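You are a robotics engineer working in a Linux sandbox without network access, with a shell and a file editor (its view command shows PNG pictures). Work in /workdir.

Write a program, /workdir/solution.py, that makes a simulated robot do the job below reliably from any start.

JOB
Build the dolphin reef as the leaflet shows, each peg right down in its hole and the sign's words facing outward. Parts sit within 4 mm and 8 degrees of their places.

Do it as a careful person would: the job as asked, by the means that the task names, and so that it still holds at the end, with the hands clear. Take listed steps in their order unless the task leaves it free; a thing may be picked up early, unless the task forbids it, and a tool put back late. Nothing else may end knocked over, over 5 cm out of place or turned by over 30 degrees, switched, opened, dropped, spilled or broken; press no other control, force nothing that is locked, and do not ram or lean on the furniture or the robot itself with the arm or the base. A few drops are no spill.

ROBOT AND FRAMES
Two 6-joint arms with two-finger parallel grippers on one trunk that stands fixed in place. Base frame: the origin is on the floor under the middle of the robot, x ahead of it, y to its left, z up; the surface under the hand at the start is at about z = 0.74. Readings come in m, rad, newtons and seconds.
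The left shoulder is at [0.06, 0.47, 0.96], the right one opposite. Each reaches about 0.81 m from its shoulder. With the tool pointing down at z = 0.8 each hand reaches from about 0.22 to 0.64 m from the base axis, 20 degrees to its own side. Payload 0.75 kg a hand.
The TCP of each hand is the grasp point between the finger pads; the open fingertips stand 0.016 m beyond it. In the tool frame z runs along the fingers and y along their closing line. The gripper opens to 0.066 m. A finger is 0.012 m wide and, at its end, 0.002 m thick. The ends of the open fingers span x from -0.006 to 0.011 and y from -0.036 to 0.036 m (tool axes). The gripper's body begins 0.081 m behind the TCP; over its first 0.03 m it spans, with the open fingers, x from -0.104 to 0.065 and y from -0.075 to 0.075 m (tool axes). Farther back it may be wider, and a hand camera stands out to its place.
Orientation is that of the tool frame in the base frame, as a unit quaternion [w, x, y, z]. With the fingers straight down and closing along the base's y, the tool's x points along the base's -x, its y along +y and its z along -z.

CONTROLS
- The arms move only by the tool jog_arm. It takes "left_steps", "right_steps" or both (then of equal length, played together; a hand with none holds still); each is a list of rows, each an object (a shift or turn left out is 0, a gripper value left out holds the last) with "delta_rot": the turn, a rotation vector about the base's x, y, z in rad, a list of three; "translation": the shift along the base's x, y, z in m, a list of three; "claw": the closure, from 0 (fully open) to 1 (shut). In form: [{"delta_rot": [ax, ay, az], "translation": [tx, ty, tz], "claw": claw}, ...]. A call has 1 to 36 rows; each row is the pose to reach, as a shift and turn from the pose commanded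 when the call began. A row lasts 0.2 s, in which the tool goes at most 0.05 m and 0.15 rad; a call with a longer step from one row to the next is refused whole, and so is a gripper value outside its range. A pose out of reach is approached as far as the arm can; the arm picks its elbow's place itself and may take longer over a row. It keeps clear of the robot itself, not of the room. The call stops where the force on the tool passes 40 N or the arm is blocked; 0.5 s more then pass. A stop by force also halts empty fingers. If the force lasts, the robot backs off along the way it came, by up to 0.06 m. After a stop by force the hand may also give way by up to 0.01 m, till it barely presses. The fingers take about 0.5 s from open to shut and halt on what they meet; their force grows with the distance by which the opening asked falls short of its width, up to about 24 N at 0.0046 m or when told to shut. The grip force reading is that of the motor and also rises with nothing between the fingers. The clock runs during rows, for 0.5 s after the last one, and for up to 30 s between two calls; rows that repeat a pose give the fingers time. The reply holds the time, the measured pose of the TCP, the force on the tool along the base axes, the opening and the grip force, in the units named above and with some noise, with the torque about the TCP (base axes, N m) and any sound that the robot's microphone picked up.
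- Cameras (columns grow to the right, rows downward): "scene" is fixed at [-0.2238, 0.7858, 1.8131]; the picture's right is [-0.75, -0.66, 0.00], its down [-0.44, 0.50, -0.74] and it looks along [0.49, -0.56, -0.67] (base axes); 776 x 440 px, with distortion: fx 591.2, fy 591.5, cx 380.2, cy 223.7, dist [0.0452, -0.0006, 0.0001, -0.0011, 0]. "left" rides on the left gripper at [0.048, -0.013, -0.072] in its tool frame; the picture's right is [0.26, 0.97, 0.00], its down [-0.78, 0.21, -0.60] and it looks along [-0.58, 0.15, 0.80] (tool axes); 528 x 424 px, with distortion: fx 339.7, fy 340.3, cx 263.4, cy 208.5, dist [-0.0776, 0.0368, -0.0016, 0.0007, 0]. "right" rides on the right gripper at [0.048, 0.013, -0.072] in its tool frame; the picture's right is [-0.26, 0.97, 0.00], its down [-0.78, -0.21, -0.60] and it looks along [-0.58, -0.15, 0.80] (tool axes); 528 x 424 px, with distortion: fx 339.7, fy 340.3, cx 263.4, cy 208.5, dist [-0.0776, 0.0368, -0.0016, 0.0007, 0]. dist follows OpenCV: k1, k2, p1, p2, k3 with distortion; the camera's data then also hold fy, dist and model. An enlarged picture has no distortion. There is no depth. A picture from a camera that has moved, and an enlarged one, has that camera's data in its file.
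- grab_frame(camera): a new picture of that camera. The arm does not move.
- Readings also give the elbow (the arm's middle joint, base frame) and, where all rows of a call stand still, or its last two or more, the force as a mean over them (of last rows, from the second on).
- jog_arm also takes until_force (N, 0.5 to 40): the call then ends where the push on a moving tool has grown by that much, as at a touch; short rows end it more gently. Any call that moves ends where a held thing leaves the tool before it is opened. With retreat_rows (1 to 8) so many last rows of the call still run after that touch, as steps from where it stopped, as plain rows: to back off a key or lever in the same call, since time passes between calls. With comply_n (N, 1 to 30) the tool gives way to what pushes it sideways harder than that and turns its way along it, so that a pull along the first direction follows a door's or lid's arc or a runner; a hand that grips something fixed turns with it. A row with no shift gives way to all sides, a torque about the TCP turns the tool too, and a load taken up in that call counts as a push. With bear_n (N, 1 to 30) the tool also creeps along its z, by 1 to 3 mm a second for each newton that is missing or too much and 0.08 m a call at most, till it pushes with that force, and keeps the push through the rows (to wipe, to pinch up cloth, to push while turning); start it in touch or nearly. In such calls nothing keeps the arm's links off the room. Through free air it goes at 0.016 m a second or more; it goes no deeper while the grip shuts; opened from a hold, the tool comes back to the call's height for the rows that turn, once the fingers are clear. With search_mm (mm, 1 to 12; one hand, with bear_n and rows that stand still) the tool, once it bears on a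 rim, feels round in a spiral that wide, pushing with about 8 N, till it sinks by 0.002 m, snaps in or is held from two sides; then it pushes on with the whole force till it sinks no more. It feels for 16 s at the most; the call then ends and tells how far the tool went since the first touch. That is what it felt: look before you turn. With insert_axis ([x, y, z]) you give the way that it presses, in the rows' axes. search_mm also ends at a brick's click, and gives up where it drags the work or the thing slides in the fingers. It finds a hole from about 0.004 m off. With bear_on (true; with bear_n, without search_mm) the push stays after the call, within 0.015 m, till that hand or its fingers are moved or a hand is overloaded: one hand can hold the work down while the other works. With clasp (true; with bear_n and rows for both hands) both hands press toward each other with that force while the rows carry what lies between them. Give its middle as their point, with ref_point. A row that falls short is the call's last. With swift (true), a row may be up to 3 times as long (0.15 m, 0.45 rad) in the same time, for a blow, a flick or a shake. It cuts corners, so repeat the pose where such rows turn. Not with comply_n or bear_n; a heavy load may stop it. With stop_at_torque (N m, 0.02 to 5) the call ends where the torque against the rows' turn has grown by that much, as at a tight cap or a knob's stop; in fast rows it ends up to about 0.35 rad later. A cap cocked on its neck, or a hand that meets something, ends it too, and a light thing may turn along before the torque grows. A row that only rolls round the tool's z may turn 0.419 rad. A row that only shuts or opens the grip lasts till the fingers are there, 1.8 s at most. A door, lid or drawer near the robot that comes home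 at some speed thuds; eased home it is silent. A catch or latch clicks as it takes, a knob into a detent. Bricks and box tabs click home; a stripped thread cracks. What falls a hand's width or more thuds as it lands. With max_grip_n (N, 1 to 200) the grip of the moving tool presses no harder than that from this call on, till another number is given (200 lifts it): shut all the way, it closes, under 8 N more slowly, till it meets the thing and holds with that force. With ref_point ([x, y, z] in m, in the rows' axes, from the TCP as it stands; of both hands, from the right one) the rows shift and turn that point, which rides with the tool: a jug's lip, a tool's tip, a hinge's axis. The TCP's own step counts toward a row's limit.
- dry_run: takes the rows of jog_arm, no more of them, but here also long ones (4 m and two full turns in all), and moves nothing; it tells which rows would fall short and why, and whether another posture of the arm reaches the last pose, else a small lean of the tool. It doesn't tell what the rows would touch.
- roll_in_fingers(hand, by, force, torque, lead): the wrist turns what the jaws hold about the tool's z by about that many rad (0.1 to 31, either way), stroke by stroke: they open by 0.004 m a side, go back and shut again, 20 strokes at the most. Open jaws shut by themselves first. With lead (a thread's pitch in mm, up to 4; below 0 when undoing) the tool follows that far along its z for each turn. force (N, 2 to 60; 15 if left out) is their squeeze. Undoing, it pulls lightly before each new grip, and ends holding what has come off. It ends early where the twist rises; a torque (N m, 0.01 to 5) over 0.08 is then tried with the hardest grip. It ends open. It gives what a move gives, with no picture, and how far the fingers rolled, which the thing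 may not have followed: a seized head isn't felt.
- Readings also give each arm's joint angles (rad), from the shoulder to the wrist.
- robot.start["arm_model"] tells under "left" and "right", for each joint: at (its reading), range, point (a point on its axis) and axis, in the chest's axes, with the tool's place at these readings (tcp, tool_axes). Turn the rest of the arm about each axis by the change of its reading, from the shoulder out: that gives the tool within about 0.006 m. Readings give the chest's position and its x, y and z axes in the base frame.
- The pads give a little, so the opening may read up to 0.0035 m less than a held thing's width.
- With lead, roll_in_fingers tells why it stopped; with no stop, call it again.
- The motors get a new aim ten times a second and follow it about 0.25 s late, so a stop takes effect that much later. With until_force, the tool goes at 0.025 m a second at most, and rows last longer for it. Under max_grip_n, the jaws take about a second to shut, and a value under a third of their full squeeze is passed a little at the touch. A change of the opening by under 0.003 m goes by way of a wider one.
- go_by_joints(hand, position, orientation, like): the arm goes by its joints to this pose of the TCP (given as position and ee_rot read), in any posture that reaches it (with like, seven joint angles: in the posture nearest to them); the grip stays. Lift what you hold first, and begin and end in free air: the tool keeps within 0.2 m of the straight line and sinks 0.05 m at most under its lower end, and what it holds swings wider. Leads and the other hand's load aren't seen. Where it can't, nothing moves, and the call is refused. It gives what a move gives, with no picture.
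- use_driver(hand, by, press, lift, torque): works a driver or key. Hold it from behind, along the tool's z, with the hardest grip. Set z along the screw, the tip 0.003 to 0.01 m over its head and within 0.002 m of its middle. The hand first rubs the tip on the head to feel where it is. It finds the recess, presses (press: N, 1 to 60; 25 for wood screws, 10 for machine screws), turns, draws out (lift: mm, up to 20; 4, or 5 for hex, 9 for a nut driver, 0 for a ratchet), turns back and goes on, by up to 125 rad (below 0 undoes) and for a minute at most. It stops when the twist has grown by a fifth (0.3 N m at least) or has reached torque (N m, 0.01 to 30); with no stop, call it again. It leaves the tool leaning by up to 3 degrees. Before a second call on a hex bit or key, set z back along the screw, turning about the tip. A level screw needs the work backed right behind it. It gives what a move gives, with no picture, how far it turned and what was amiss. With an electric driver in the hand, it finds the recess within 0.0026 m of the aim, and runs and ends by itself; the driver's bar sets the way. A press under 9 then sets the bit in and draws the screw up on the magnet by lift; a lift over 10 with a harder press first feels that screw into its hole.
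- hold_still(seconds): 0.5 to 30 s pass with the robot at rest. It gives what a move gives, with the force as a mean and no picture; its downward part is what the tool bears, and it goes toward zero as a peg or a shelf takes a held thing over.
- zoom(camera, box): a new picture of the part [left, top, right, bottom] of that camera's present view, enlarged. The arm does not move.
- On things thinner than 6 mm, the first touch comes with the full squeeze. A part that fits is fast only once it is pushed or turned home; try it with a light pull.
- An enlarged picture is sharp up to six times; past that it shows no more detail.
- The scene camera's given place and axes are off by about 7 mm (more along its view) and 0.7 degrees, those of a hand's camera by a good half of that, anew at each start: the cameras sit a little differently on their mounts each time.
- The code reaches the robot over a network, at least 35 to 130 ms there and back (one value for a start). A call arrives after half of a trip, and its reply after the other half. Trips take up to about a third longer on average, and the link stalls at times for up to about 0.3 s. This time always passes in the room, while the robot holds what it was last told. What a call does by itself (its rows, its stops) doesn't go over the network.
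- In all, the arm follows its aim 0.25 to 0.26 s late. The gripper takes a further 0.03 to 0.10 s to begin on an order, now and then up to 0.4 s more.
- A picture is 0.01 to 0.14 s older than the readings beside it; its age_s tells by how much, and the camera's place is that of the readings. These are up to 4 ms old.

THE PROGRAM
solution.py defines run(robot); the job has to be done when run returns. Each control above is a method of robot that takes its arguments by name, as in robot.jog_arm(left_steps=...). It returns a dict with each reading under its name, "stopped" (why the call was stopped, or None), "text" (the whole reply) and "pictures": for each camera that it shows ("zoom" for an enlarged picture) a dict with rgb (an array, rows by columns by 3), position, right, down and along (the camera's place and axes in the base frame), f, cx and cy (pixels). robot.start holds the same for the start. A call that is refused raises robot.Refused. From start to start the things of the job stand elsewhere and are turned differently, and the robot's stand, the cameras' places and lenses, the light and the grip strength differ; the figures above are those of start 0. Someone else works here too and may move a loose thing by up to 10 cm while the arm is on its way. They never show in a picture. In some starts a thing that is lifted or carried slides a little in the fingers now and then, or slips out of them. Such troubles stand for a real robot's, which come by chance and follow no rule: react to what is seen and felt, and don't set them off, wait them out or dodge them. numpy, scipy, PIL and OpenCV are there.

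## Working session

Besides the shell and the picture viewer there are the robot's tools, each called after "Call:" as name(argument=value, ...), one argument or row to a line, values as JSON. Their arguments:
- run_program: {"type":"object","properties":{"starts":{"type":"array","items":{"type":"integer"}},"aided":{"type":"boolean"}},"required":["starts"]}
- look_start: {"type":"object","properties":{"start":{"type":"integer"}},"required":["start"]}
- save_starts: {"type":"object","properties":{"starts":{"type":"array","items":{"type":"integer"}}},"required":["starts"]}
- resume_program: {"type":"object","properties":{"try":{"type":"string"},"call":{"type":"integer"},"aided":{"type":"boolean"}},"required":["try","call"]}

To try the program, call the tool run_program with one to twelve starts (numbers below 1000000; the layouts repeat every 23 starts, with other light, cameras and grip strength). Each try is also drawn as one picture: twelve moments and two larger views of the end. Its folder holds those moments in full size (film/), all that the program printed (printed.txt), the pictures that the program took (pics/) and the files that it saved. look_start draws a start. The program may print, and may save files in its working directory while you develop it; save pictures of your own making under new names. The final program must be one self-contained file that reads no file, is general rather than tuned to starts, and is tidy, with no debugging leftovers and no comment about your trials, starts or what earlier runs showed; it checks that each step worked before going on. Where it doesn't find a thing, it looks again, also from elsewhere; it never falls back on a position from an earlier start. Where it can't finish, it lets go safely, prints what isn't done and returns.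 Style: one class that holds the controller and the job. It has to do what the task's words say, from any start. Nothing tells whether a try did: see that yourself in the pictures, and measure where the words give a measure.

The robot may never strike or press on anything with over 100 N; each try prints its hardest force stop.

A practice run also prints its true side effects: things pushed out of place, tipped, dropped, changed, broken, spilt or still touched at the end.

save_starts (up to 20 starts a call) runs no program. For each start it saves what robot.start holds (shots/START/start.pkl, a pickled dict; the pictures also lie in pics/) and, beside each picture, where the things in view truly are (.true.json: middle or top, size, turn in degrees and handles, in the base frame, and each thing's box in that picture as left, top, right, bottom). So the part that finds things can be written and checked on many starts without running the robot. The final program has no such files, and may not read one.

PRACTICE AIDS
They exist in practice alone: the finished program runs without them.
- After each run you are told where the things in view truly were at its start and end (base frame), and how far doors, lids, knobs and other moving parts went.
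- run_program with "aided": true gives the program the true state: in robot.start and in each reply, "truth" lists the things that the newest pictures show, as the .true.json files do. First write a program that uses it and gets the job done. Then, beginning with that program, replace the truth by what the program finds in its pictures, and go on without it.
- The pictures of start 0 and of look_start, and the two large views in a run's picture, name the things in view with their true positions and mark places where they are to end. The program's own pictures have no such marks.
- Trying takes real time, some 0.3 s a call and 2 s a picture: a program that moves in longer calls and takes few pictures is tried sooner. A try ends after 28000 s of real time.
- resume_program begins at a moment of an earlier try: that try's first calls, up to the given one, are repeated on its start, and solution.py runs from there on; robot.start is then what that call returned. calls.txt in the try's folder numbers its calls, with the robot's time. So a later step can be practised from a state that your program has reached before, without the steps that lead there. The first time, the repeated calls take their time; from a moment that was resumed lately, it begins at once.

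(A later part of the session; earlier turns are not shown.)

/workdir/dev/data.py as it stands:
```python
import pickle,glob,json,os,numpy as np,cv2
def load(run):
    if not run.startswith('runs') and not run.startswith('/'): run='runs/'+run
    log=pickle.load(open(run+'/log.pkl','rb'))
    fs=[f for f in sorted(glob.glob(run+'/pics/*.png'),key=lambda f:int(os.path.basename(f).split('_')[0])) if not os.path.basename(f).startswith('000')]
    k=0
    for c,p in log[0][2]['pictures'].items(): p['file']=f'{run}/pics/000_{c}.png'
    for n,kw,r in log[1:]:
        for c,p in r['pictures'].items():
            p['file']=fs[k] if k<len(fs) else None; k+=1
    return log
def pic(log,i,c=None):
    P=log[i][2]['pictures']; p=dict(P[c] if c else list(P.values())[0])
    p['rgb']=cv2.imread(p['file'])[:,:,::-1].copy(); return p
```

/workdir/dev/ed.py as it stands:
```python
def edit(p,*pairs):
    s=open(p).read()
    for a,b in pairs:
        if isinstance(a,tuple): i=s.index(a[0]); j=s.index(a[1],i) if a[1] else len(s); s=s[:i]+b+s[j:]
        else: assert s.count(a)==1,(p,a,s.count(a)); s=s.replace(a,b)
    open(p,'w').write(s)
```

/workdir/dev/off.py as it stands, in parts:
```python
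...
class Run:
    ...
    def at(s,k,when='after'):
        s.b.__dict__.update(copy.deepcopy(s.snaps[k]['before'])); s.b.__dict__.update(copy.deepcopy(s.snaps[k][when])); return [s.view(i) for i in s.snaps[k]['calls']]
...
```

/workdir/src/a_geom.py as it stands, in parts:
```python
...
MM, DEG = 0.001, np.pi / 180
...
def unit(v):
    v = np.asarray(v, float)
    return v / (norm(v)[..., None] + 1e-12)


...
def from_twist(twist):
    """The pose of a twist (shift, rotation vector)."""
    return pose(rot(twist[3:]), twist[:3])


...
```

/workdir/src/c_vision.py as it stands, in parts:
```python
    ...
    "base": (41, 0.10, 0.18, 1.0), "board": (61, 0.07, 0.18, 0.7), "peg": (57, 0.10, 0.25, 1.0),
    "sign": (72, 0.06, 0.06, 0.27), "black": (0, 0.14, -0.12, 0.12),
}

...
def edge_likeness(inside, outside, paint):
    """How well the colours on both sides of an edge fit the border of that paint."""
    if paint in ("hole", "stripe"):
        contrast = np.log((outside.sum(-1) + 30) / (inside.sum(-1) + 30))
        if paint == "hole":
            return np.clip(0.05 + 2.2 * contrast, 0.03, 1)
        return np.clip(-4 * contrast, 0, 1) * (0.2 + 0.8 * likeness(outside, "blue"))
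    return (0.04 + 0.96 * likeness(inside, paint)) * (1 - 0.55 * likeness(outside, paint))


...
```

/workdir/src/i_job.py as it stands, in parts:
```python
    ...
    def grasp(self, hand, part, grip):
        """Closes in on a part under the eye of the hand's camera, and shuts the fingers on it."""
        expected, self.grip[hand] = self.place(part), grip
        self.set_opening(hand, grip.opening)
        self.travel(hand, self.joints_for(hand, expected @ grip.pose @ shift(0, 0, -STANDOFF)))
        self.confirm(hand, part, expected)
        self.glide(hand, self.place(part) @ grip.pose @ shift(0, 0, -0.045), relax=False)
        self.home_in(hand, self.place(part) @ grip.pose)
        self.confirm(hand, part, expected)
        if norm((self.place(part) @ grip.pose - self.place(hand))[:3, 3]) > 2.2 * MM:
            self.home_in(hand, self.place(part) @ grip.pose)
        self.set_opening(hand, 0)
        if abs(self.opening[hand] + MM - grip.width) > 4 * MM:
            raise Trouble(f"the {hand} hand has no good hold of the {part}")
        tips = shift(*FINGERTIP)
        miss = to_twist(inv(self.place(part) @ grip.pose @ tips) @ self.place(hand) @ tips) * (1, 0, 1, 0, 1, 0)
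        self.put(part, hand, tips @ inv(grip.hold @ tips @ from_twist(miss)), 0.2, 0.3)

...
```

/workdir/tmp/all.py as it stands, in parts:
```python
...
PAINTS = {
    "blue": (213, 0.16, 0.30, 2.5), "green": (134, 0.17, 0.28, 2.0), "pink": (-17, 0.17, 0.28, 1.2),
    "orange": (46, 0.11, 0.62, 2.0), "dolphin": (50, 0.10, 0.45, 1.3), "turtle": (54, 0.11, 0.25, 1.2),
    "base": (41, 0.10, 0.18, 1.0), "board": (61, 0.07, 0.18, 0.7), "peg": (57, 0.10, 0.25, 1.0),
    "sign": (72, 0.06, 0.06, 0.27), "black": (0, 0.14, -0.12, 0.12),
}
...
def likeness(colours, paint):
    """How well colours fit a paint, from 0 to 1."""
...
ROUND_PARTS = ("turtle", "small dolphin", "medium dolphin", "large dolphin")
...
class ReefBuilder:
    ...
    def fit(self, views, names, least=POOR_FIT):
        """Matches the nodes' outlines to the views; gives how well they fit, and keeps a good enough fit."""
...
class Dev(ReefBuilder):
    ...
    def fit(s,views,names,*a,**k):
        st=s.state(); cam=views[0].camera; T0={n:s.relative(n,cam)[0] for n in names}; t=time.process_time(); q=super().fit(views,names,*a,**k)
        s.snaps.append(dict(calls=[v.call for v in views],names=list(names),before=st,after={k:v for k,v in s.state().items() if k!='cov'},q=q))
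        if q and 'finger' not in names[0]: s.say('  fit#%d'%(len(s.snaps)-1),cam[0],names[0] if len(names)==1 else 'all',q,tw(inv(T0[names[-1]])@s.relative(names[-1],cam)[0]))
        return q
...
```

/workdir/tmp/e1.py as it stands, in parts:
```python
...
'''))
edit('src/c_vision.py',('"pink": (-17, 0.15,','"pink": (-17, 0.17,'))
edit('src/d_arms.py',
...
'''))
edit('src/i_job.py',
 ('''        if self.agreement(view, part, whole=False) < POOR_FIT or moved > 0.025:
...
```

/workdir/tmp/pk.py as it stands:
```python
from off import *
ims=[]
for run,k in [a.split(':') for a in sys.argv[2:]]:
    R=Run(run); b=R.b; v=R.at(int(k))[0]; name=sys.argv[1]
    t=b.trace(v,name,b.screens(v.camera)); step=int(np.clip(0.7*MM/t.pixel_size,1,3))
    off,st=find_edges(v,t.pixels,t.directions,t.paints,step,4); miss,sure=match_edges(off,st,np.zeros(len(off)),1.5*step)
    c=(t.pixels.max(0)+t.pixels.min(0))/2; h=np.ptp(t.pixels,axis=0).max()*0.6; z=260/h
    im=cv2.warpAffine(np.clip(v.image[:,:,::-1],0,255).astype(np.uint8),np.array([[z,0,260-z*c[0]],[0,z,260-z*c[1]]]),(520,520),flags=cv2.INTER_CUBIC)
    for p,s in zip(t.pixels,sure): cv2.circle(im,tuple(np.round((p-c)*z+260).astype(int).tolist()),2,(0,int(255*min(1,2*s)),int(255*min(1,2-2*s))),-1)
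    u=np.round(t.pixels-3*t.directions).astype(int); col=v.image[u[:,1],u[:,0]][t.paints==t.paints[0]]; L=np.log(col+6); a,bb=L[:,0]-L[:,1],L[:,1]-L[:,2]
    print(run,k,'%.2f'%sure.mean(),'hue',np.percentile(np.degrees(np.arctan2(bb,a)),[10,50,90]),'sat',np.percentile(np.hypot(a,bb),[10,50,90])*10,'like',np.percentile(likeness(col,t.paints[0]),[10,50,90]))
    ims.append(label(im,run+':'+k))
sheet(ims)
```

Call:
run_program(
  starts=[138,140,141,143,144,145,146,147],
)

```text
start 138: the program ran to its end; ended at 838 s after 483 calls; force stops 0; side effects: none; picture: runs/016_start138/film.png
truly, at the start (base frame, m): orange coral middle [0.449, 0.287, 0.779], turned -87.0 degrees; pink coral middle [0.454, 0.186, 0.774], turned -87.0 degrees; green seaweed middle [0.353, 0.392, 0.781], turned 110.0 degrees; tall wave middle [0.549, 0.425, 0.763], turned -5.0 degrees; medium wave middle [0.684, 0.184, 0.792], turned -84.0 degrees; short wave middle [0.687, 0.404, 0.749], turned -50.0 degrees; pegged turtle middle [0.308, -0.12, 0.759], turned -140.0 degrees; title sign middle [0.401, -0.336, 0.766], turned -96.0 degrees; large leaping dolphin middle [0.57, -0.402, 0.804], turned -96.0 degrees; medium leaping dolphin middle [0.491, -0.344, 0.802], turned -96.0 degrees; small leaping dolphin middle [0.477, -0.473, 0.798], turned -96.0 degrees; reef base middle [0.548, -0.058, 0.761], turned -90.0 degrees; drying board middle [0.537, 0.241, 0.75], turned -87.0 degrees; drying board middle [0.479, -0.403, 0.764], turned -96.0 degrees
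truly, at the end (base frame, m): orange coral middle [0.611, -0.043, 0.801], turned 90.0 degrees; pink coral middle [0.537, -0.173, 0.796], turned -90.0 degrees; green seaweed middle [0.541, 0.075, 0.81], turned -90.0 degrees; tall wave middle [0.604, -0.123, 0.838], turned -90.0 degrees; medium wave middle [0.577, 0.02, 0.822], turned -90.0 degrees; short wave middle [0.537, -0.085, 0.804], turned -90.0 degrees; pegged turtle middle [0.499, 0.006, 0.788], turned -87.0 degrees; title sign middle [0.479, -0.095, 0.788], turned -90.0 degrees; large leaping dolphin middle [0.605, -0.112, 0.923], turned -91.0 degrees; medium leaping dolphin middle [0.577, 0.028, 0.888], turned -90.0 degrees; small leaping dolphin middle [0.537, -0.078, 0.85], turned -91.0 degrees; hammer snout middle [0.459, 0.485, 0.747], turned -84.0 degrees; drying board middle [0.481, -0.402, 0.764], turned -96.0 degrees; side fin middle [0.459, 0.567, 0.748], turned -90.0 degrees; hinge pin middle [0.582, 0.498, 0.761], turned -74.0 degrees; hinge pin middle [0.581, 0.542, 0.761], turned -85.0 degrees
[158] Trouble: the left hand has no good hold of the short wave.
The dolphin reef is built.
sea 1 l p1 59s | pincor 8 lr p1 77s | oracor 11 lr p1 69s | showav 9 l p0 19s | showav 10 lr p1 76s | medwav 4 l p1 61s | talwav 9 lr p1 98s | sig 1 r p1 47s | tur 4 l p3 92s | smadol 1 r p1 57s | meddol 5 r p1 55s | lardol 1 r p1 50s
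real 1243 s, cpu 127 s

start 140: the program ran to its end; ended at 1002 s after 556 calls; force stops 0; side effects: none; picture: runs/016_start140/film.png
truly, at the start (base frame, m): orange coral middle [0.448, 0.28, 0.779], turned -88.0 degrees; pink coral middle [0.452, 0.18, 0.774], turned -88.0 degrees; green seaweed middle [0.414, 0.385, 0.781], turned 67.0 degrees; tall wave middle [0.588, 0.37, 0.809], turned 164.0 degrees; medium wave middle [0.718, 0.188, 0.792], turned 13.0 degrees; short wave middle [0.752, 0.346, 0.775], turned -59.0 degrees; pegged turtle middle [0.717, -0.383, 0.759], turned -106.0 degrees; title sign middle [0.446, -0.316, 0.766], turned -106.0 degrees; large leaping dolphin middle [0.601, -0.41, 0.804], turned -106.0 degrees; medium leaping dolphin middle [0.533, -0.338, 0.802], turned -106.0 degrees; small leaping dolphin middle [0.497, -0.463, 0.798], turned -106.0 degrees; side fin middle [0.464, 0.652, 0.748], turned -90.0 degrees; side fin middle [0.459, 0.567, 0.748], turned -90.0 degrees; hinge pin middle [0.578, 0.626, 0.761], turned -90.0 degrees; shark head middle [0.554, 0.768, 0.761], turned -90.0 degrees; hammer snout middle [0.459, 0.484, 0.747], turned -84.0 degrees
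truly, at the end (base frame, m): orange coral middle [0.611, -0.043, 0.801], turned -90.0 degrees; pink coral middle [0.537, -0.173, 0.796], turned -90.0 degrees; green seaweed middle [0.541, 0.075, 0.81], turned -90.0 degrees; tall wave middle [0.604, -0.123, 0.838], turned -90.0 degrees; medium wave middle [0.577, 0.02, 0.822], turned -91.0 degrees; short wave middle [0.537, -0.085, 0.804], turned -90.0 degrees; pegged turtle middle [0.499, 0.006, 0.788], turned -91.0 degrees; title sign middle [0.479, -0.095, 0.788], turned -90.0 degrees; large leaping dolphin middle [0.605, -0.113, 0.923], turned -91.0 degrees; medium leaping dolphin middle [0.578, 0.028, 0.888], turned -92.0 degrees; small leaping dolphin middle [0.537, -0.078, 0.85], turned -90.0 degrees; hammer snout middle [0.459, 0.484, 0.747], turned -84.0 degrees; side fin middle [0.459, 0.567, 0.748], turned -90.0 degrees; drying board middle [0.511, -0.395, 0.764], turned -106.0 degrees; hinge pin middle [0.578, 0.582, 0.761], turned -90.0 degrees; side fin middle [0.464, 0.652, 0.748], turned -90.0 degrees
The dolphin reef is built.
sea 1 l p1 59s | pincor 8 lr p1 82s | oracor 11 lr p1 76s | showav 13 lr p2 81s | medwav 10 l p6 130s | talwav 10 lr p1 103s | sig 1 r p1 53s | tur 17 rlr p1 144s | smadol 1 r p1 51s | meddol 5 r p1 54s | lardol 1 r p1 47s
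real 1504 s, cpu 157 s

start 141: the program ran to its end; ended at 1086 s after 565 calls; force stops 0; side effects: none; picture: runs/016_start141/film.png
truly, at the start (base frame, m): orange coral middle [0.434, 0.335, 0.779], turned -89.0 degrees; pink coral middle [0.435, 0.235, 0.774], turned -89.0 degrees; green seaweed middle [0.582, 0.457, 0.781], turned 136.0 degrees; tall wave middle [0.628, 0.481, 0.78], turned 91.0 degrees; medium wave middle [0.669, 0.191, 0.792], turned 0.0 degrees; short wave middle [0.689, 0.298, 0.775], turned 122.0 degrees; pegged turtle middle [0.717, -0.271, 0.759], turned -108.0 degrees; title sign middle [0.437, -0.316, 0.766], turned -81.0 degrees; large leaping dolphin middle [0.617, -0.337, 0.804], turned -81.0 degrees; medium leaping dolphin middle [0.526, -0.3, 0.802], turned -81.0 degrees; small leaping dolphin middle [0.545, -0.429, 0.798], turned -81.0 degrees; side fin middle [0.464, 0.702, 0.748], turned -90.0 degrees; side fin middle [0.459, 0.617, 0.748], turned -90.0 degrees; hammer snout middle [0.459, 0.534, 0.747], turned -84.0 degrees; hinge pin middle [0.578, 0.676, 0.761], turned -90.0 degrees; reef base middle [0.548, -0.008, 0.761], turned -90.0 degrees
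truly, at the end (base frame, m): orange coral middle [0.611, 0.007, 0.801], turned 90.0 degrees; pink coral middle [0.537, -0.123, 0.796], turned -90.0 degrees; green seaweed middle [0.541, 0.125, 0.81], turned 90.0 degrees; tall wave middle [0.604, -0.073, 0.838], turned -90.0 degrees; medium wave middle [0.577, 0.07, 0.822], turned -91.0 degrees; short wave middle [0.537, -0.035, 0.804], turned -90.0 degrees; pegged turtle middle [0.499, 0.055, 0.788], turned -89.0 degrees; title sign middle [0.479, -0.045, 0.788], turned -90.0 degrees; large leaping dolphin middle [0.604, -0.063, 0.923], turned -90.0 degrees; medium leaping dolphin middle [0.578, 0.078, 0.888], turned -91.0 degrees; small leaping dolphin middle [0.537, -0.029, 0.85], turned -90.0 degrees; hammer snout middle [0.459, 0.534, 0.747], turned -84.0 degrees; side fin middle [0.459, 0.617, 0.748], turned -90.0 degrees; drying board middle [0.531, -0.359, 0.764], turned -82.0 degrees; hinge pin middle [0.578, 0.544, 0.761], turned -90.0 degrees; hinge pin middle [0.578, 0.588, 0.761], turned -90.0 degrees
[326] Trouble: the right hand has no good hold of the turtle.
[470] Trouble: the medium dolphin is not where it was expected.
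[519] Trouble: the large dolphin is not where it was expected.
The dolphin reef is built.
sea 1 l p1 52s | pincor 8 lr p1 86s | oracor 7 l p1 56s | showav 12 lr p1 117s | medwav 2 l p2 66s | talwav 9 lr p1 92s | sig 0 r p1 58s | tur 27 r p0 48s | tur 27 rlrlr p2 220s | smadol 4 r p2 56s | meddol 5 r p0 12s | meddol 6 r p1 63s | lardol 3 r p0 17s | lardol 4 r p1 49s
real 1597 s, cpu 193 s

start 143: the program ran to its end; ended at 854 s after 460 calls; force stops 0; side effects: none; picture: runs/016_start143/film.png
truly, at the start (base frame, m): orange coral middle [0.463, 0.294, 0.779], turned -93.0 degrees; pink coral middle [0.459, 0.194, 0.774], turned -93.0 degrees; green seaweed middle [0.365, 0.345, 0.781], turned -145.0 degrees; tall wave middle [0.56, 0.434, 0.78], turned 95.0 degrees; medium wave middle [0.302, 0.261, 0.792], turned 116.0 degrees; short wave middle [0.666, 0.393, 0.749], turned -13.0 degrees; pegged turtle middle [0.299, -0.449, 0.759], turned 98.0 degrees; title sign middle [0.414, -0.303, 0.766], turned -92.0 degrees; large leaping dolphin middle [0.588, -0.356, 0.804], turned -92.0 degrees; medium leaping dolphin middle [0.504, -0.304, 0.802], turned -92.0 degrees; small leaping dolphin middle [0.5, -0.433, 0.798], turned -92.0 degrees; reef base middle [0.548, -0.058, 0.761], turned -90.0 degrees; drying board middle [0.497, -0.364, 0.764], turned -92.0 degrees
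truly, at the end (base frame, m): orange coral middle [0.611, -0.043, 0.801], turned -89.0 degrees; pink coral middle [0.537, -0.173, 0.796], turned -90.0 degrees; green seaweed middle [0.541, 0.075, 0.81], turned -90.0 degrees; tall wave middle [0.604, -0.123, 0.838], turned -90.0 degrees; medium wave middle [0.577, 0.02, 0.822], turned -90.0 degrees; short wave middle [0.537, -0.085, 0.804], turned -90.0 degrees; pegged turtle middle [0.499, 0.006, 0.788], turned -90.0 degrees; title sign middle [0.479, -0.095, 0.788], turned -90.0 degrees; large leaping dolphin middle [0.604, -0.113, 0.923], turned -91.0 degrees; medium leaping dolphin middle [0.577, 0.029, 0.888], turned -90.0 degrees; small leaping dolphin middle [0.537, -0.078, 0.85], turned -91.0 degrees; hammer snout middle [0.459, 0.484, 0.747], turned -84.0 degrees; side fin middle [0.459, 0.567, 0.748], turned -90.0 degrees; drying board middle [0.498, -0.364, 0.764], turned -92.0 degrees; hinge pin middle [0.578, 0.494, 0.761], turned -154.0 degrees; hinge pin middle [0.578, 0.538, 0.761], turned -90.0 degrees
The dolphin reef is built.
sea 1 l p1 57s | pincor 9 lr p1 72s | oracor 11 lr p1 81s | showav 11 lr p1 92s | medwav 4 l p1 80s | talwav 8 lr p1 94s | sig 1 r p1 54s | tur 4 r p1 86s | smadol 1 r p1 45s | meddol 5 r p1 53s | lardol 0 r p1 47s
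real 1271 s, cpu 154 s

start 144: the program ran to its end; ended at 914 s after 519 calls; force stops 0; side effects: none; picture: runs/016_start144/film.png
truly, at the start (base frame, m): orange coral middle [0.454, 0.35, 0.779], turned -90.0 degrees; pink coral middle [0.454, 0.25, 0.774], turned -90.0 degrees; green seaweed middle [0.548, 0.433, 0.781], turned -76.0 degrees; tall wave middle [0.745, 0.257, 0.809], turned 33.0 degrees; medium wave middle [0.709, 0.431, 0.792], turned 58.0 degrees; short wave middle [0.729, 0.324, 0.775], turned -11.0 degrees; pegged turtle middle [0.443, -0.498, 0.759], turned -92.0 degrees; title sign middle [0.43, -0.263, 0.766], turned -84.0 degrees; large leaping dolphin middle [0.609, -0.293, 0.804], turned -84.0 degrees; medium leaping dolphin middle [0.519, -0.252, 0.802], turned -84.0 degrees; small leaping dolphin middle [0.532, -0.381, 0.798], turned -84.0 degrees; side fin middle [0.464, 0.702, 0.748], turned -90.0 degrees; side fin middle [0.459, 0.617, 0.748], turned -90.0 degrees; hammer snout middle [0.459, 0.534, 0.747], turned -84.0 degrees; hinge pin middle [0.578, 0.676, 0.761], turned -90.0 degrees; shark head middle [0.554, 0.818, 0.761], turned -90.0 degrees
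truly, at the end (base frame, m): orange coral middle [0.611, 0.007, 0.801], turned 89.0 degrees; pink coral middle [0.537, -0.123, 0.796], turned 90.0 degrees; green seaweed middle [0.541, 0.125, 0.81], turned 90.0 degrees; tall wave middle [0.604, -0.073, 0.838], turned -90.0 degrees; medium wave middle [0.577, 0.07, 0.822], turned -91.0 degrees; short wave middle [0.537, -0.035, 0.804], turned -90.0 degrees; pegged turtle middle [0.499, 0.056, 0.788], turned -86.0 degrees; title sign middle [0.479, -0.045, 0.788], turned -90.0 degrees; large leaping dolphin middle [0.604, -0.063, 0.923], turned -90.0 degrees; medium leaping dolphin middle [0.577, 0.078, 0.888], turned -91.0 degrees; small leaping dolphin middle [0.537, -0.029, 0.85], turned -87.0 degrees; hammer snout middle [0.459, 0.534, 0.747], turned -84.0 degrees; side fin middle [0.459, 0.617, 0.748], turned -90.0 degrees; drying board middle [0.522, -0.311, 0.764], turned -85.0 degrees; hinge pin middle [0.578, 0.544, 0.761], turned -90.0 degrees; hinge pin middle [0.578, 0.588, 0.761], turned -90.0 degrees
[462] Trouble: the large dolphin is not where it was expected.
The dolphin reef is built.
sea 1 l p1 62s | pincor 8 lr p2 93s | oracor 6 l p2 68s | showav 7 l p1 54s | medwav 3 l p1 62s | talwav 13 lr p2 109s | sig 1 r p1 54s | tur 13 rl p2 144s | smadol 1 r p1 63s | meddol 5 r p1 56s | lardol 1 r p0 15s | lardol 3 r p1 65s
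real 1302 s, cpu 120 s

start 145: the program ran to its end; ended at 832 s after 482 calls; force stops 0; side effects: none; picture: runs/016_start145/film.png
truly, at the start (base frame, m): orange coral middle [0.396, 0.379, 0.779], turned -98.0 degrees; pink coral middle [0.383, 0.279, 0.774], turned -98.0 degrees; green seaweed middle [0.37, 0.082, 0.781], turned -47.0 degrees; tall wave middle [0.535, 0.508, 0.749], turned -179.0 degrees; medium wave middle [0.357, 0.006, 0.792], turned 144.0 degrees; short wave middle [0.452, 0.186, 0.775], turned 177.0 degrees; pegged turtle middle [0.373, -0.155, 0.759], turned -68.0 degrees; title sign middle [0.444, -0.296, 0.766], turned -101.0 degrees; large leaping dolphin middle [0.607, -0.375, 0.804], turned -101.0 degrees; medium leaping dolphin middle [0.532, -0.31, 0.802], turned -101.0 degrees; small leaping dolphin middle [0.508, -0.438, 0.798], turned -101.0 degrees; reef base middle [0.548, -0.008, 0.761], turned -90.0 degrees; drying board middle [0.474, 0.318, 0.75], turned -98.0 degrees; drying board middle [0.516, -0.368, 0.764], turned -101.0 degrees
truly, at the end (base frame, m): orange coral middle [0.611, 0.007, 0.801], turned 90.0 degrees; pink coral middle [0.537, -0.123, 0.796], turned 90.0 degrees; green seaweed middle [0.541, 0.125, 0.81], turned -90.0 degrees; tall wave middle [0.604, -0.073, 0.838], turned -89.0 degrees; medium wave middle [0.577, 0.07, 0.822], turned -89.0 degrees; short wave middle [0.537, -0.035, 0.804], turned -90.0 degrees; pegged turtle middle [0.499, 0.055, 0.788], turned -90.0 degrees; title sign middle [0.479, -0.045, 0.788], turned -90.0 degrees; large leaping dolphin middle [0.604, -0.063, 0.923], turned -89.0 degrees; medium leaping dolphin middle [0.577, 0.078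, 0.888], turned -89.0 degrees; small leaping dolphin middle [0.537, -0.028, 0.85], turned -90.0 degrees; hammer snout middle [0.455, 0.532, 0.747], turned -86.0 degrees; drying board middle [0.517, -0.368, 0.764], turned -101.0 degrees; side fin middle [0.459, 0.617, 0.748], turned -90.0 degrees; drying board middle [0.474, 0.318, 0.75], turned -98.0 degrees; hinge pin middle [0.579, 0.544, 0.761], turned -93.0 degrees
The dolphin reef is built.
sea 1 l p1 58s | pincor 8 lr p3 99s | oracor 7 l p1 56s | showav 10 lr p3 114s | medwav 3 l p1 62s | talwav 10 lr p1 91s | sig 1 r p1 61s | tur 2 r p1 66s | smadol 2 r p1 46s | meddol 6 r p1 54s | lardol 3 r p1 49s
real 1220 s, cpu 122 s

start 146: the program ran to its end; ended at 1037 s after 550 calls; force stops 0; side effects: none; picture: runs/016_start146/film.png
truly, at the start (base frame, m): orange coral middle [0.504, 0.3, 0.779], turned -90.0 degrees; pink coral middle [0.504, 0.2, 0.774], turned -90.0 degrees; green seaweed middle [0.41, 0.101, 0.781], turned -179.0 degrees; tall wave middle [0.773, 0.356, 0.809], turned -47.0 degrees; medium wave middle [0.754, 0.29, 0.792], turned 6.0 degrees; short wave middle [0.338, 0.335, 0.775], turned -122.0 degrees; pegged turtle middle [0.39, -0.305, 0.759], turned -134.0 degrees; title sign middle [0.519, -0.356, 0.766], turned -81.0 degrees; large leaping dolphin middle [0.699, -0.375, 0.804], turned -81.0 degrees; medium leaping dolphin middle [0.607, -0.34, 0.802], turned -81.0 degrees; small leaping dolphin middle [0.628, -0.468, 0.798], turned -81.0 degrees; reef base middle [0.598, -0.058, 0.761], turned -90.0 degrees; drying board middle [0.589, 0.25, 0.75], turned -90.0 degrees; drying board middle [0.612, -0.4, 0.764], turned -81.0 degrees
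truly, at the end (base frame, m): orange coral middle [0.661, -0.043, 0.801], turned 90.0 degrees; pink coral middle [0.587, -0.173, 0.796], turned -90.0 degrees; green seaweed middle [0.591, 0.075, 0.81], turned 90.0 degrees; tall wave middle [0.654, -0.123, 0.838], turned -91.0 degrees; medium wave middle [0.627, 0.02, 0.822], turned -90.0 degrees; short wave middle [0.587, -0.085, 0.804], turned -90.0 degrees; pegged turtle middle [0.549, 0.006, 0.788], turned -91.0 degrees; title sign middle [0.529, -0.095, 0.788], turned -90.0 degrees; large leaping dolphin middle [0.654, -0.113, 0.923], turned -91.0 degrees; medium leaping dolphin middle [0.627, 0.028, 0.888], turned -90.0 degrees; small leaping dolphin middle [0.587, -0.079, 0.85], turned -92.0 degrees; hammer snout middle [0.509, 0.484, 0.747], turned -84.0 degrees; side fin middle [0.509, 0.567, 0.748], turned -90.0 degrees; side fin middle [0.514, 0.652, 0.748], turned -90.0 degrees; drying board middle [0.614, -0.399, 0.764], turned -80.0 degrees
[454] Trouble: the medium dolphin is not where it was expected.
The dolphin reef is built.
sea 2 l p1 61s | pincor 8 lr p1 86s | oracor 12 lr p4 154s | showav 8 lr p1 110s | medwav 14 lr p2 112s | talwav 11 lr p2 100s | sig 0 r p1 58s | tur 9 r p1 68s | smadol 4 r p1 57s | meddol 5 r p0 11s | meddol 7 r p1 87s | lardol 4 r p2 67s
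real 1462 s, cpu 125 s

start 147: the program ran to its end; ended at 982 s after 535 calls; force stops 0; side effects: none; picture: runs/016_start147/film.png
truly, at the start (base frame, m): orange coral middle [0.433, 0.285, 0.779], turned -91.0 degrees; pink coral middle [0.431, 0.185, 0.774], turned -91.0 degrees; green seaweed middle [0.301, 0.277, 0.781], turned 87.0 degrees; tall wave middle [0.708, 0.31, 0.809], turned 175.0 degrees; medium wave middle [0.476, 0.411, 0.792], turned -127.0 degrees; short wave middle [0.681, 0.242, 0.775], turned -92.0 degrees; pegged turtle middle [0.343, -0.122, 0.759], turned 157.0 degrees; title sign middle [0.461, -0.375, 0.766], turned -80.0 degrees; large leaping dolphin middle [0.642, -0.393, 0.804], turned -80.0 degrees; medium leaping dolphin middle [0.55, -0.358, 0.802], turned -80.0 degrees; small leaping dolphin middle [0.572, -0.485, 0.798], turned -80.0 degrees; reef base middle [0.548, -0.058, 0.761], turned -90.0 degrees; drying board middle [0.517, 0.233, 0.75], turned -91.0 degrees
truly, at the end (base frame, m): orange coral middle [0.611, -0.043, 0.801], turned 91.0 degrees; pink coral middle [0.537, -0.173, 0.796], turned 90.0 degrees; green seaweed middle [0.541, 0.075, 0.81], turned -90.0 degrees; tall wave middle [0.604, -0.123, 0.838], turned -90.0 degrees; medium wave middle [0.577, 0.02, 0.822], turned -90.0 degrees; short wave middle [0.537, -0.085, 0.804], turned -90.0 degrees; pegged turtle middle [0.499, 0.006, 0.788], turned -90.0 degrees; title sign middle [0.479, -0.095, 0.788], turned -90.0 degrees; large leaping dolphin middle [0.604, -0.113, 0.923], turned -90.0 degrees; medium leaping dolphin middle [0.577, 0.028, 0.888], turned -90.0 degrees; small leaping dolphin middle [0.537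, -0.078, 0.85], turned -91.0 degrees; hammer snout middle [0.459, 0.485, 0.747], turned -84.0 degrees; side fin middle [0.459, 0.567, 0.748], turned -90.0 degrees; hinge pin middle [0.578, 0.494, 0.761], turned -90.0 degrees; hinge pin middle [0.578, 0.538, 0.761], turned -90.0 degrees; drying board middle [0.557, -0.417, 0.764], turned -80.0 degrees
The dolphin reef is built.
sea 1 l p1 61s | pincor 8 lr p1 82s | oracor 11 lr p2 83s | showav 22 lrlr p1 171s | medwav 3 lrl p1 111s | talwav 10 lr p1 113s | sig 0 r p1 56s | tur 1 r p1 79s | smadol 1 r p1 49s | meddol 4 r p1 58s | lardol 3 r p1 56s
real 1475 s, cpu 158 s
```

```bash
cd /workdir; for s in 138 141 144 146; do grep -B9 "FAILED" runs/016_start$s/dev.txt | cut -c1-150; echo; done
```

```text
[150 256s]   agree short wave 0.78
[150 256s]  plan_pick 9.42 left 1.6s
[150 256s]  grasp left short wave at [-2.5  0.  22. ] z [0.  0.9 0.5] y [-1.  0. -0.] open 45.00
[153 265s]   travel left [ 3.  9. 11. -5. 10. 13.] gap 30 0.1s
[154 265s]   fit#140 l short wave 0.76 [ 0.3  0.6 -0.5  0.3 -0.2  0. ]
[154 265s]   agree short wave 0.77
[157 269s]   fit#143 l short wave 0.67 [-0.  -0.1 -0.3 -0.  -0.2 -0. ]
[157 269s]   agree short wave 0.72
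[158 270s]   closed 28.60 of 25.00 
[158 270s] FAILED next_part Trouble('the left hand has no good hold of the short wave') ['f', 'next_part', 'install', 'install', 'pick', 'grasp', 'gra

[319 588s]   agree turtle 0.64
[319 588s]  plan_pick 27.47 right 23.6s
[319 588s]  grasp right turtle at [-2.4  2.3  8.3] z [-0.1  0.6 -0.8] y [-0.5 -0.7 -0.5] open 57.00
[321 615s]   travel right [ 4.  9. 10. -6.  7.  0.] gap 30 0.0s
[322 615s]   fit#274 r turtle 0.65 [-0.1 -1.  -0.5 -0.  -0.1  0. ]
[322 615s]   agree turtle 0.64
[325 619s]   fit#277 r turtle 0.62 [-0.1  0.9  0.9 -0.1  0.  -0.1]
[325 619s]   agree turtle 0.63
[326 621s]   closed 27.70 of 33.00 
[326 621s] FAILED next_part Trouble('the right hand has no good hold of the turtle') ['f', 'next_part', 'install', 'install', 'pick', 'grasp', 'grasp'
--
[464 905s]  grasp right medium dolphin at [20.9  1.1 22.5] z [-0.8  0.3 -0.6] y [ 0.  -0.9 -0.5] open 41.00
[466 912s]   travel right [ -2.   6.  17.  11.  12. -28.] gap 30 0.1s
[467 912s]   fit#422 r all 0.51 [-0.   0.3 -0.3 -0.  -0.   0. ]
[467 912s]   fit#423 r medium dolphin 0.24 [-0.1 -0.1 -0.1  0.1  0.  -0.1]
[467 912s]   agree medium dolphin 0.22
[470 917s]   fit#425 r all 0.53 [ 0.1  0.2  0.2 -0.  -0.   0.1]
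[470 917s]   fit#426 r medium dolphin 0.16 [0. 0. 0. 0. 0. 0.]
[470 917s]   agree medium dolphin 0.16
[470 917s]   closed 41.00 of 21.00 
[470 917s] FAILED next_part Trouble('the medium dolphin is not where it was expected') ['f', 'next_part', 'install', 'install', 'pick', 'grasp', 'gras
--
[511 988s]  grasp right large dolphin at [27.5  1.4 26.5] z [-0.7  0.3 -0.7] y [ 0.  -0.9 -0.5] open 46.40
[515 1001s]   travel right [ -2.   7.  13.   9.  12. -25.] gap 23 0.1s
[516 1001s]   fit#458 r all 0.48 [ 0.2  1.3  0.   0.2 -0.1  0.1]
[516 1001s]   fit#459 r large dolphin 0.34 [ 0.1  0.4 -0.3  0.   0.   0.1]
[516 1001s]   agree large dolphin 0.36
[519 1005s]   fit#461 r all 0.46 [ 0.1  0.1  0.  -0.  -0.   0. ]
[519 1005s]   fit#462 r large dolphin 0.15 [0. 0. 0. 0. 0. 0.]
[519 1005s]   agree large dolphin 0.15
[519 1005s]   closed 46.80 of 26.40 
[519 1005s] FAILED next_part Trouble('the large dolphin is not where it was expected') ['f', 'next_part', 'install', 'install', 'pick', 'grasp', 'gras

[454 801s]  grasp right large dolphin at [-1.   0.  21.2] z [-0.9  0.  -0.5] y [ 0. -1. -0.] open 50.17
[456 809s]   travel right [ -1.  11.   9.  10.  16. -19.] gap 27 0.1s
[457 809s]   fit#394 r all 0.44 [0.  1.6 0.4 0.3 0.  0.2]
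[457 809s]   fit#395 r large dolphin 0.20 [-0.1  0.1 -0.2  0.   0.   0. ]
[457 809s]   agree large dolphin 0.19
[462 815s]   fit#397 r all 0.37 [ 0.1 -0.1  0.1 -0.  -0.  -0. ]
[462 815s]   fit#398 r large dolphin 0.16 [0. 0. 0. 0. 0. 0.]
[462 815s]   agree large dolphin 0.18
[462 815s]   closed 49.90 of 30.17 
[462 815s] FAILED next_part Trouble('the large dolphin is not where it was expected') ['f', 'next_part', 'install', 'install', 'pick', 'grasp', 'grasp

[448 840s]  grasp right medium dolphin at [20.9  1.1 22.5] z [-0.8  0.3 -0.6] y [ 0.  -0.9 -0.5] open 41.00
[450 847s]   travel right [ -3.   9.  12.  11.  14. -26.] gap 30 0.0s
[451 847s]   fit#384 r all 0.50 [-0.8  1.5 -0.2  0.2  0.1  0. ]
[451 847s]   fit#385 r medium dolphin 0.25 [ 0.   0.  -0.  -0.1  0.  -0. ]
[451 847s]   agree medium dolphin 0.24
[454 851s]   fit#387 r all 0.50 [ 0.2  0.1  0.2  0.  -0.1  0.1]
[454 851s]   fit#388 r medium dolphin 0.16 [0. 0. 0. 0. 0. 0.]
[454 851s]   agree medium dolphin 0.14
[454 851s]   closed 40.80 of 21.00 
[454 851s] FAILED next_part Trouble('the medium dolphin is not where it was expected') ['f', 'next_part', 'install', 'install', 'pick', 'grasp', 'gras
```

```bash
cd /workdir && sed -i 's/name=sys.argv\[1\]$/name=R.snaps[int(k)]["names"][0]/; s/sys.argv\[2:\]/sys.argv[1:]/' tmp/pk.py && ./py tmp/pk.py 016_start141:423 016_start141:426 016_start141:462 016_start144:395 016_start144:398 016_start146:388
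```

```text
016_start141 423 0.22 hue [27.6 41.4 54.7] sat [2.  4.7 9.3] like [0.  0.6 1. ]
016_start141 426 0.16 hue [18.1 34.3 50.2] sat [1.6 3.1 6.9] like [0.  0.2 1. ]
016_start141 462 0.15 hue [26.2 35.7 52.6] sat [1.8 2.9 7.1] like [0.  0.2 0.9]
016_start144 395 0.19 hue [20.4 38.2 49.6] sat [1.4 3.6 6.8] like [0.  0.5 1. ]
016_start144 398 0.18 hue [-101.4   28.8   48.7] sat [0.5 2.9 5.8] like [0. 0. 1.]
016_start146 388 0.14 hue [17.7 36.8 48.7] sat [1.7 3.7 6.4] like [0.  0.4 1. ]
```

View /workdir/tmp/m.png

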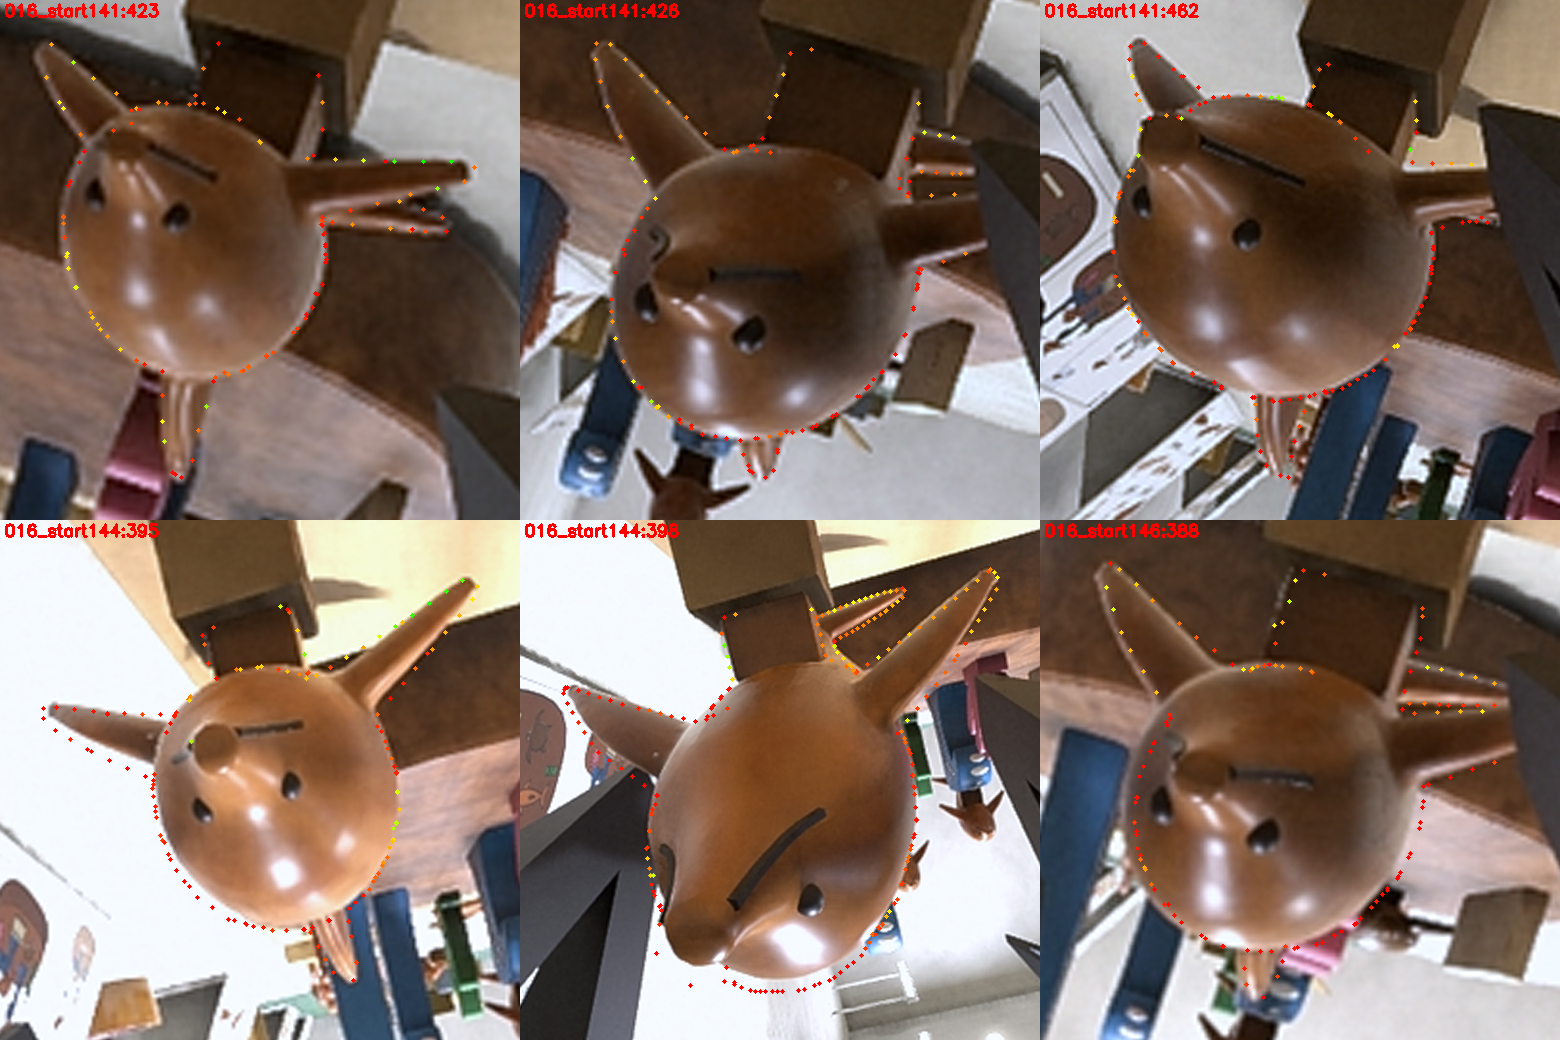

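```bash
cd /workdir && cat > tmp/sheen.py <<'E'
from off import *
import off
old=edge_likeness
def mk(w,par):
    def f(inside,outside,paint):
        if paint not in ('dolphin','turtle') or not w: return old(inside,outside,paint)
        PAINTS['sheen']=par
        return (0.04+0.96*np.maximum(likeness(inside,paint),w*likeness(inside,'sheen')))*(1-0.55*likeness(outside,paint))
    return f
V=[mk(0,0),mk(.6,(38,.1,.08,.6)),mk(.8,(38,.1,.15,.6)),mk(.6,(38,.12,0,.6))]
res=[[[],[]] for _ in V]; rng=np.random.default_rng(0)
for run in sys.argv[1:]:
    R=Run(run); b=R.b
    for k,s in enumerate(R.snaps):
        n=s['names'][0] if s['names'] else None
        if len(s['names'])!=1 or n not in ROUND_PARTS or 'spot' in s or len(s['calls'])>1: continue
        d=np.r_[unit(rng.normal(size=3))*0.04,rng.normal(size=3)*0.6]
        for f,r in zip(V,res):
            off.edge_likeness=f
            v=R.at(k,'before'); r[0].append(b.fit(v,[n]))
            v=R.at(k,'before'); b.local[n]=b.local[n]@from_twist(d); q=b.fit(v,[n])
            if q: r[1].append(q)
np.set_printoptions(precision=2)
for r in res: print(len(r[0]),np.percentile(r[0],[0,5,20,50]),len(r[1]),np.percentile(r[1],[50,80,95,100]))
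E
./py tmp/sheen.py 016_start141 016_start144 > tmp/o1.txt & ./py tmp/sheen.py 016_start146 016_start140 016_start138; wait; cat tmp/o1.txt
```

```text
153 [0.04 0.09 0.17 0.31] 151 [0.05 0.09 0.12 0.29]
153 [0.08 0.12 0.2  0.41] 151 [0.07 0.12 0.16 0.27]
153 [0.1  0.14 0.32 0.46] 151 [0.07 0.12 0.17 0.35]
153 [0.09 0.13 0.23 0.42] 151 [0.08 0.12 0.16 0.28]
124 [0.02 0.1  0.17 0.43] 124 [0.04 0.08 0.15 0.27]
124 [0.03 0.12 0.32 0.45] 124 [0.06 0.1  0.16 0.25]
124 [0.03 0.13 0.35 0.48] 124 [0.06 0.11 0.2  0.28]
124 [0.03 0.12 0.33 0.45] 124 [0.06 0.12 0.17 0.29]
```

```bash
cd /workdir && cat > dev/pecks.sh <<'E'
#!/bin/bash
# run part
awk -v P="$2" '/INSTALL/{p=index($0,"INSTALL " P)} p' runs/$1/dev.txt | awk '/ grasp /{print} /watch_peg/{w=$0; sub(/.*watch_peg /,"",w)} /fit#/{if($5!="all")q=$(NF-6)" "$(NF-7)} /line /{l=$0; sub(/.*line [a-z_]* /,"",l); sub(/ lag.*/,"",l); n++} /move_peg -10/{m=$0; sub(/.*-10.00 /,"",m); h=w; sub(/.*hold/,"",h); print "hold",h,"n",n,"touch",l,"end",m; n=0} /SEATED/{print "final",w}' | sed 's/  */ /g'
E
chmod +x dev/pecks.sh; dev/pecks.sh 016_start140 "medium wave"; dev/pecks.sh 016_start146 "orange"; dev/pecks.sh 016_start138 turtle; dev/pecks.sh 016_start145 pink; dev/pecks.sh 016_start145 short
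```

```text
[232 405s] grasp left medium wave at [-1. 0. 82.] z [ 0.9 -0.4 -0.3] y [0.4 0.9 0. ] open 46.00
hold [ 1.9 -0.2 -3.9 2.4 -3.7 0.3] n 2 touch [-0.8 0.4 -0.1 -0.2 0.2 0. ] end [ 1.2 1.6 -0.7 -0.2 -0.7 0.2] [-11.8, 7.2, 9.3]
hold [ 2.1 -0.2 -4.4 1.9 -4.9 0.8] n 5 touch [-0.3 -0.1 -0.6 -0.1 0. -0.1] end [ 2. 1.5 -0.9 -0.3 -0.7 0.2] [-8.4, 4.8, 8.0]
hold [ 2.5 -0.2 -4.6 1.6 -6. 1.1] n 2 touch [-1.1 0. -0.4 -0.2 0.3 0.2] end [ 2.4 1. -0.5 -0.1 -0.9 0.2] [-19.4, 9.4, 9.8]
hold [ 2.7 -0.3 -5. 1.6 -6.1 0.7] n 2 touch [-0.2 1. -0. 0. 0.2 0.3] end [ 2.9 1.5 -0.4 -0.1 -1. 0. ] [-17.9, 8.1, 9.1]
hold [ 2.7 -0.3 -5.1 1.5 -7.2 1.2] n 11 touch [-0.6 0.1 0.3 0.3 0.1 -0. ] end [ 2.3 0.9 -0.6 -0.1 -0.6 0.2] [-20.0, 9.9, 9.5]
hold [ 2.7 -0.3 -5.1 1.6 -7.8 1.2] n 2 touch [ 0.4 -0.4 -1.4 0.1 0.3 0.4] end [ 0.3 -0.4 -10.7 0.1 0.1 0.1] [-21.2, 7.3, 5.7]
final [ 0.7 0.2 -11.9 -0.4 0.8 -0.4] hold [ 2.9 -0.2 -5.2 1.2 -8.9 1.4]
[94 182s] grasp left orange coral at [12.1 0. 37. ] z [-0.6 0.3 -0.7] y [ 0.7 0. -0.7] open 60.15
[112 220s] grasp right orange coral at [-4. 0. 33.9] z [ 0.2 -0.9 -0.5] y [0.9 0. 0.4] open 66.00
hold [ 0.3 0.2 -0. -1. -0.4 -0.1] n 6 touch [ 1. -0.5 1.5 0. -0. 0.2] end [ 0.8 -2.4 -1. -0.7 -0.1 0.1] [-4.8, -3.9, 8.9]
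hold [ 0.1 0.1 0.3 -2.2 -1.9 -0.3] n 3 touch [ 0.2 -0.4 -0.4 0.3 0.3 0.1] end [ 1.4 -2.1 -0.4 -0.5 -0.1 0.2] [-1.2, -0.4, 8.4]
hold [ 0.2 0.2 -0.2 -1.2 -5.3 0.4] n 10 touch [-0.5 -0.4 -0. 0.2 0.1 -0.2] end [ 1. -2.6 -0.8 -0.8 -0. 0.1] [-11.2, -10.1, 11.8]
hold [-0. 0.2 -0.1 -1.2 -7.1 0.8] n 6 touch [ 0.1 0.8 -0.7 0.1 0.1 -0. ] end [-0.3 0.3 -7.6 -0. 0.3 0.1] [-15.4, -12.0, 7.7]
final [ 0.4 -0.3 -12.8 0.8 -0. 0.6] hold [-0.1 0.2 -0. -1.1 -8.3 0.6]
[334 572s] grasp left turtle at [ 1.5 1.3 12.2] z [ 0.8 0.3 -0.6] y [-0.4 0.9 0. ] open 41.00
hold [-0.5 -0.6 -0.3 1. -0.2 -0.3] n 3 touch [0.3 1.7 1.8 0.7 0.4 0.5] end [ 2.6 2.2 -0.6 0.6 -0.5 0.3] [-9.9, 7.0, 10.5]
hold [-0.5 -0.7 -0.1 1.3 -3.2 0.6] n 3 touch [-0.2 1.3 1.5 0.1 0.5 0.2] end [ 1.4 3.4 0.2 0.7 -0.8 0. ] [-8.9, 6.5, 10.9]
hold [-0.5 -0.7 -0. 1.7 -4. 1.1] n 8 touch [ 0.5 -0.9 -0.3 -0.2 0.3 0.2] end [ -0.1 -0.2 -10. -0. 0.3 -0.1] [-10.7, 5.9, 6.7]
final [ 0.3 0.6 -12.7 -0.2 0.7 -0.2] hold [-0.6 -0.7 -0.1 1.7 -4.9 1.1]
[57 107s] grasp left pink coral at [18. 0. 21.] z [-0.5 0. -0.9] y [0. 1. 0.] open 32.00
[71 141s] grasp right pink coral at [ 0. 0. 32.] z [ 0.6 0. -0.8] y [0. 1. 0.] open 32.00
hold [-0.3 -0. -0.9 0.1 -0.2 0.1] n 2 touch [-1.3 0.2 -0.1 -0.1 0.7 -0.1] end [ 0.5 -1.5 -1.5 -0.4 -0.3 -0.3] [-2.6, -2.4, 11.2]
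hold [-0.3 -0.1 -0.8 0.5 -0.1 0. ] n 5 touch [ 0.6 1.1 -0.2 0.3 0.1 0.1] end [ 1.1 -1.4 -1.5 0. -0.5 -0.4] [-0.1, -3.3, 11.7]
hold [-0.3 -0.1 -0.7 1. -0.5 -0.4] n 5 touch [ 0.4 -0.4 -0.4 0.3 0.2 0.1] end [-0.2 -0.4 -8.3 -0. -0.1 -0. ] [3.8, 1.2, 4.4]
final [ 0.4 -0.4 -13. -0.3 -0.1 -0.3] hold [-0.5 -0.1 -0.8 0.7 -0.7 -0.4]
[156 269s] grasp left short wave at [-1. 0. 13.] z [ 0.2 0. -1. ] y [ 0. -1. 0.] open 38.00
[167 290s] grasp right short wave at [18. 0. 48.] z [-0.9 0. -0.5] y [ 0. -1. -0.] open 38.00
hold [ 0.5 0.3 -1.4 -0.8 -0. -1.2] n 2 touch [ 0.1 0.6 -1.2 0.2 -0.5 -0.3] end [-1.9 1.2 -1.2 -0. 0.5 -0.3] [-9.7, -6.2, 8.6]
hold [ 0.6 0.3 -1.6 -0.5 -0.7 -1.3] n 6 touch [ 0.7 -0.3 -0.5 0.1 -0.1 -0. ] end [-2.4 1.5 -1.2 0.1 0.7 -0.3] [-18.4, -10.6, 10.2]
hold [ 0.6 0.3 -1.7 -0.2 -2.4 -1.8] n 10 touch [ 0.4 -0.3 0.1 -0.1 -0.1 -0. ] end [-1. 0.4 -7.2 0.3 0.2 0.1] [-6.8, -3.4, 5.5]
final [ -0.5 1. -12.8 0.8 -0.1 0.5] hold [ 0.4 0.2 -1.3 -0.2 -2.9 -0.9]
```

```bash
cd /workdir && cat > tmp/e3.py <<'E'
from ed import edit
edit('src/c_vision.py',
 ('''"black": (0, 0.14, -0.12, 0.12),
''','''"black": (0, 0.14, -0.12, 0.12), "sheen": (38, 0.10, 0.12, 0.6),
'''),
 ('''    return (0.04 + 0.96 * likeness(inside, paint)) * (1 - 0.55 * likeness(outside, paint))
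''','''    fit = likeness(inside, paint)
    if paint in ("dolphin", "turtle"):
        fit = np.maximum(fit, 0.8 * likeness(inside, "sheen"))
    return (0.04 + 0.96 * fit) * (1 - 0.55 * likeness(outside, paint))
'''),
 ('''"""How well the colours on both sides of an edge fit the border of that paint."""''','''"""How well the colours on both sides of an edge fit the border of that paint; varnish looks pale there."""'''))
edit('src/i_job.py',('grip.width) > 4 * MM:','grip.width) > 3 * MM + 0.1 * grip.width:'))
E
./py tmp/e3.py && ./mk go
```

```text
2006 solution.py
```

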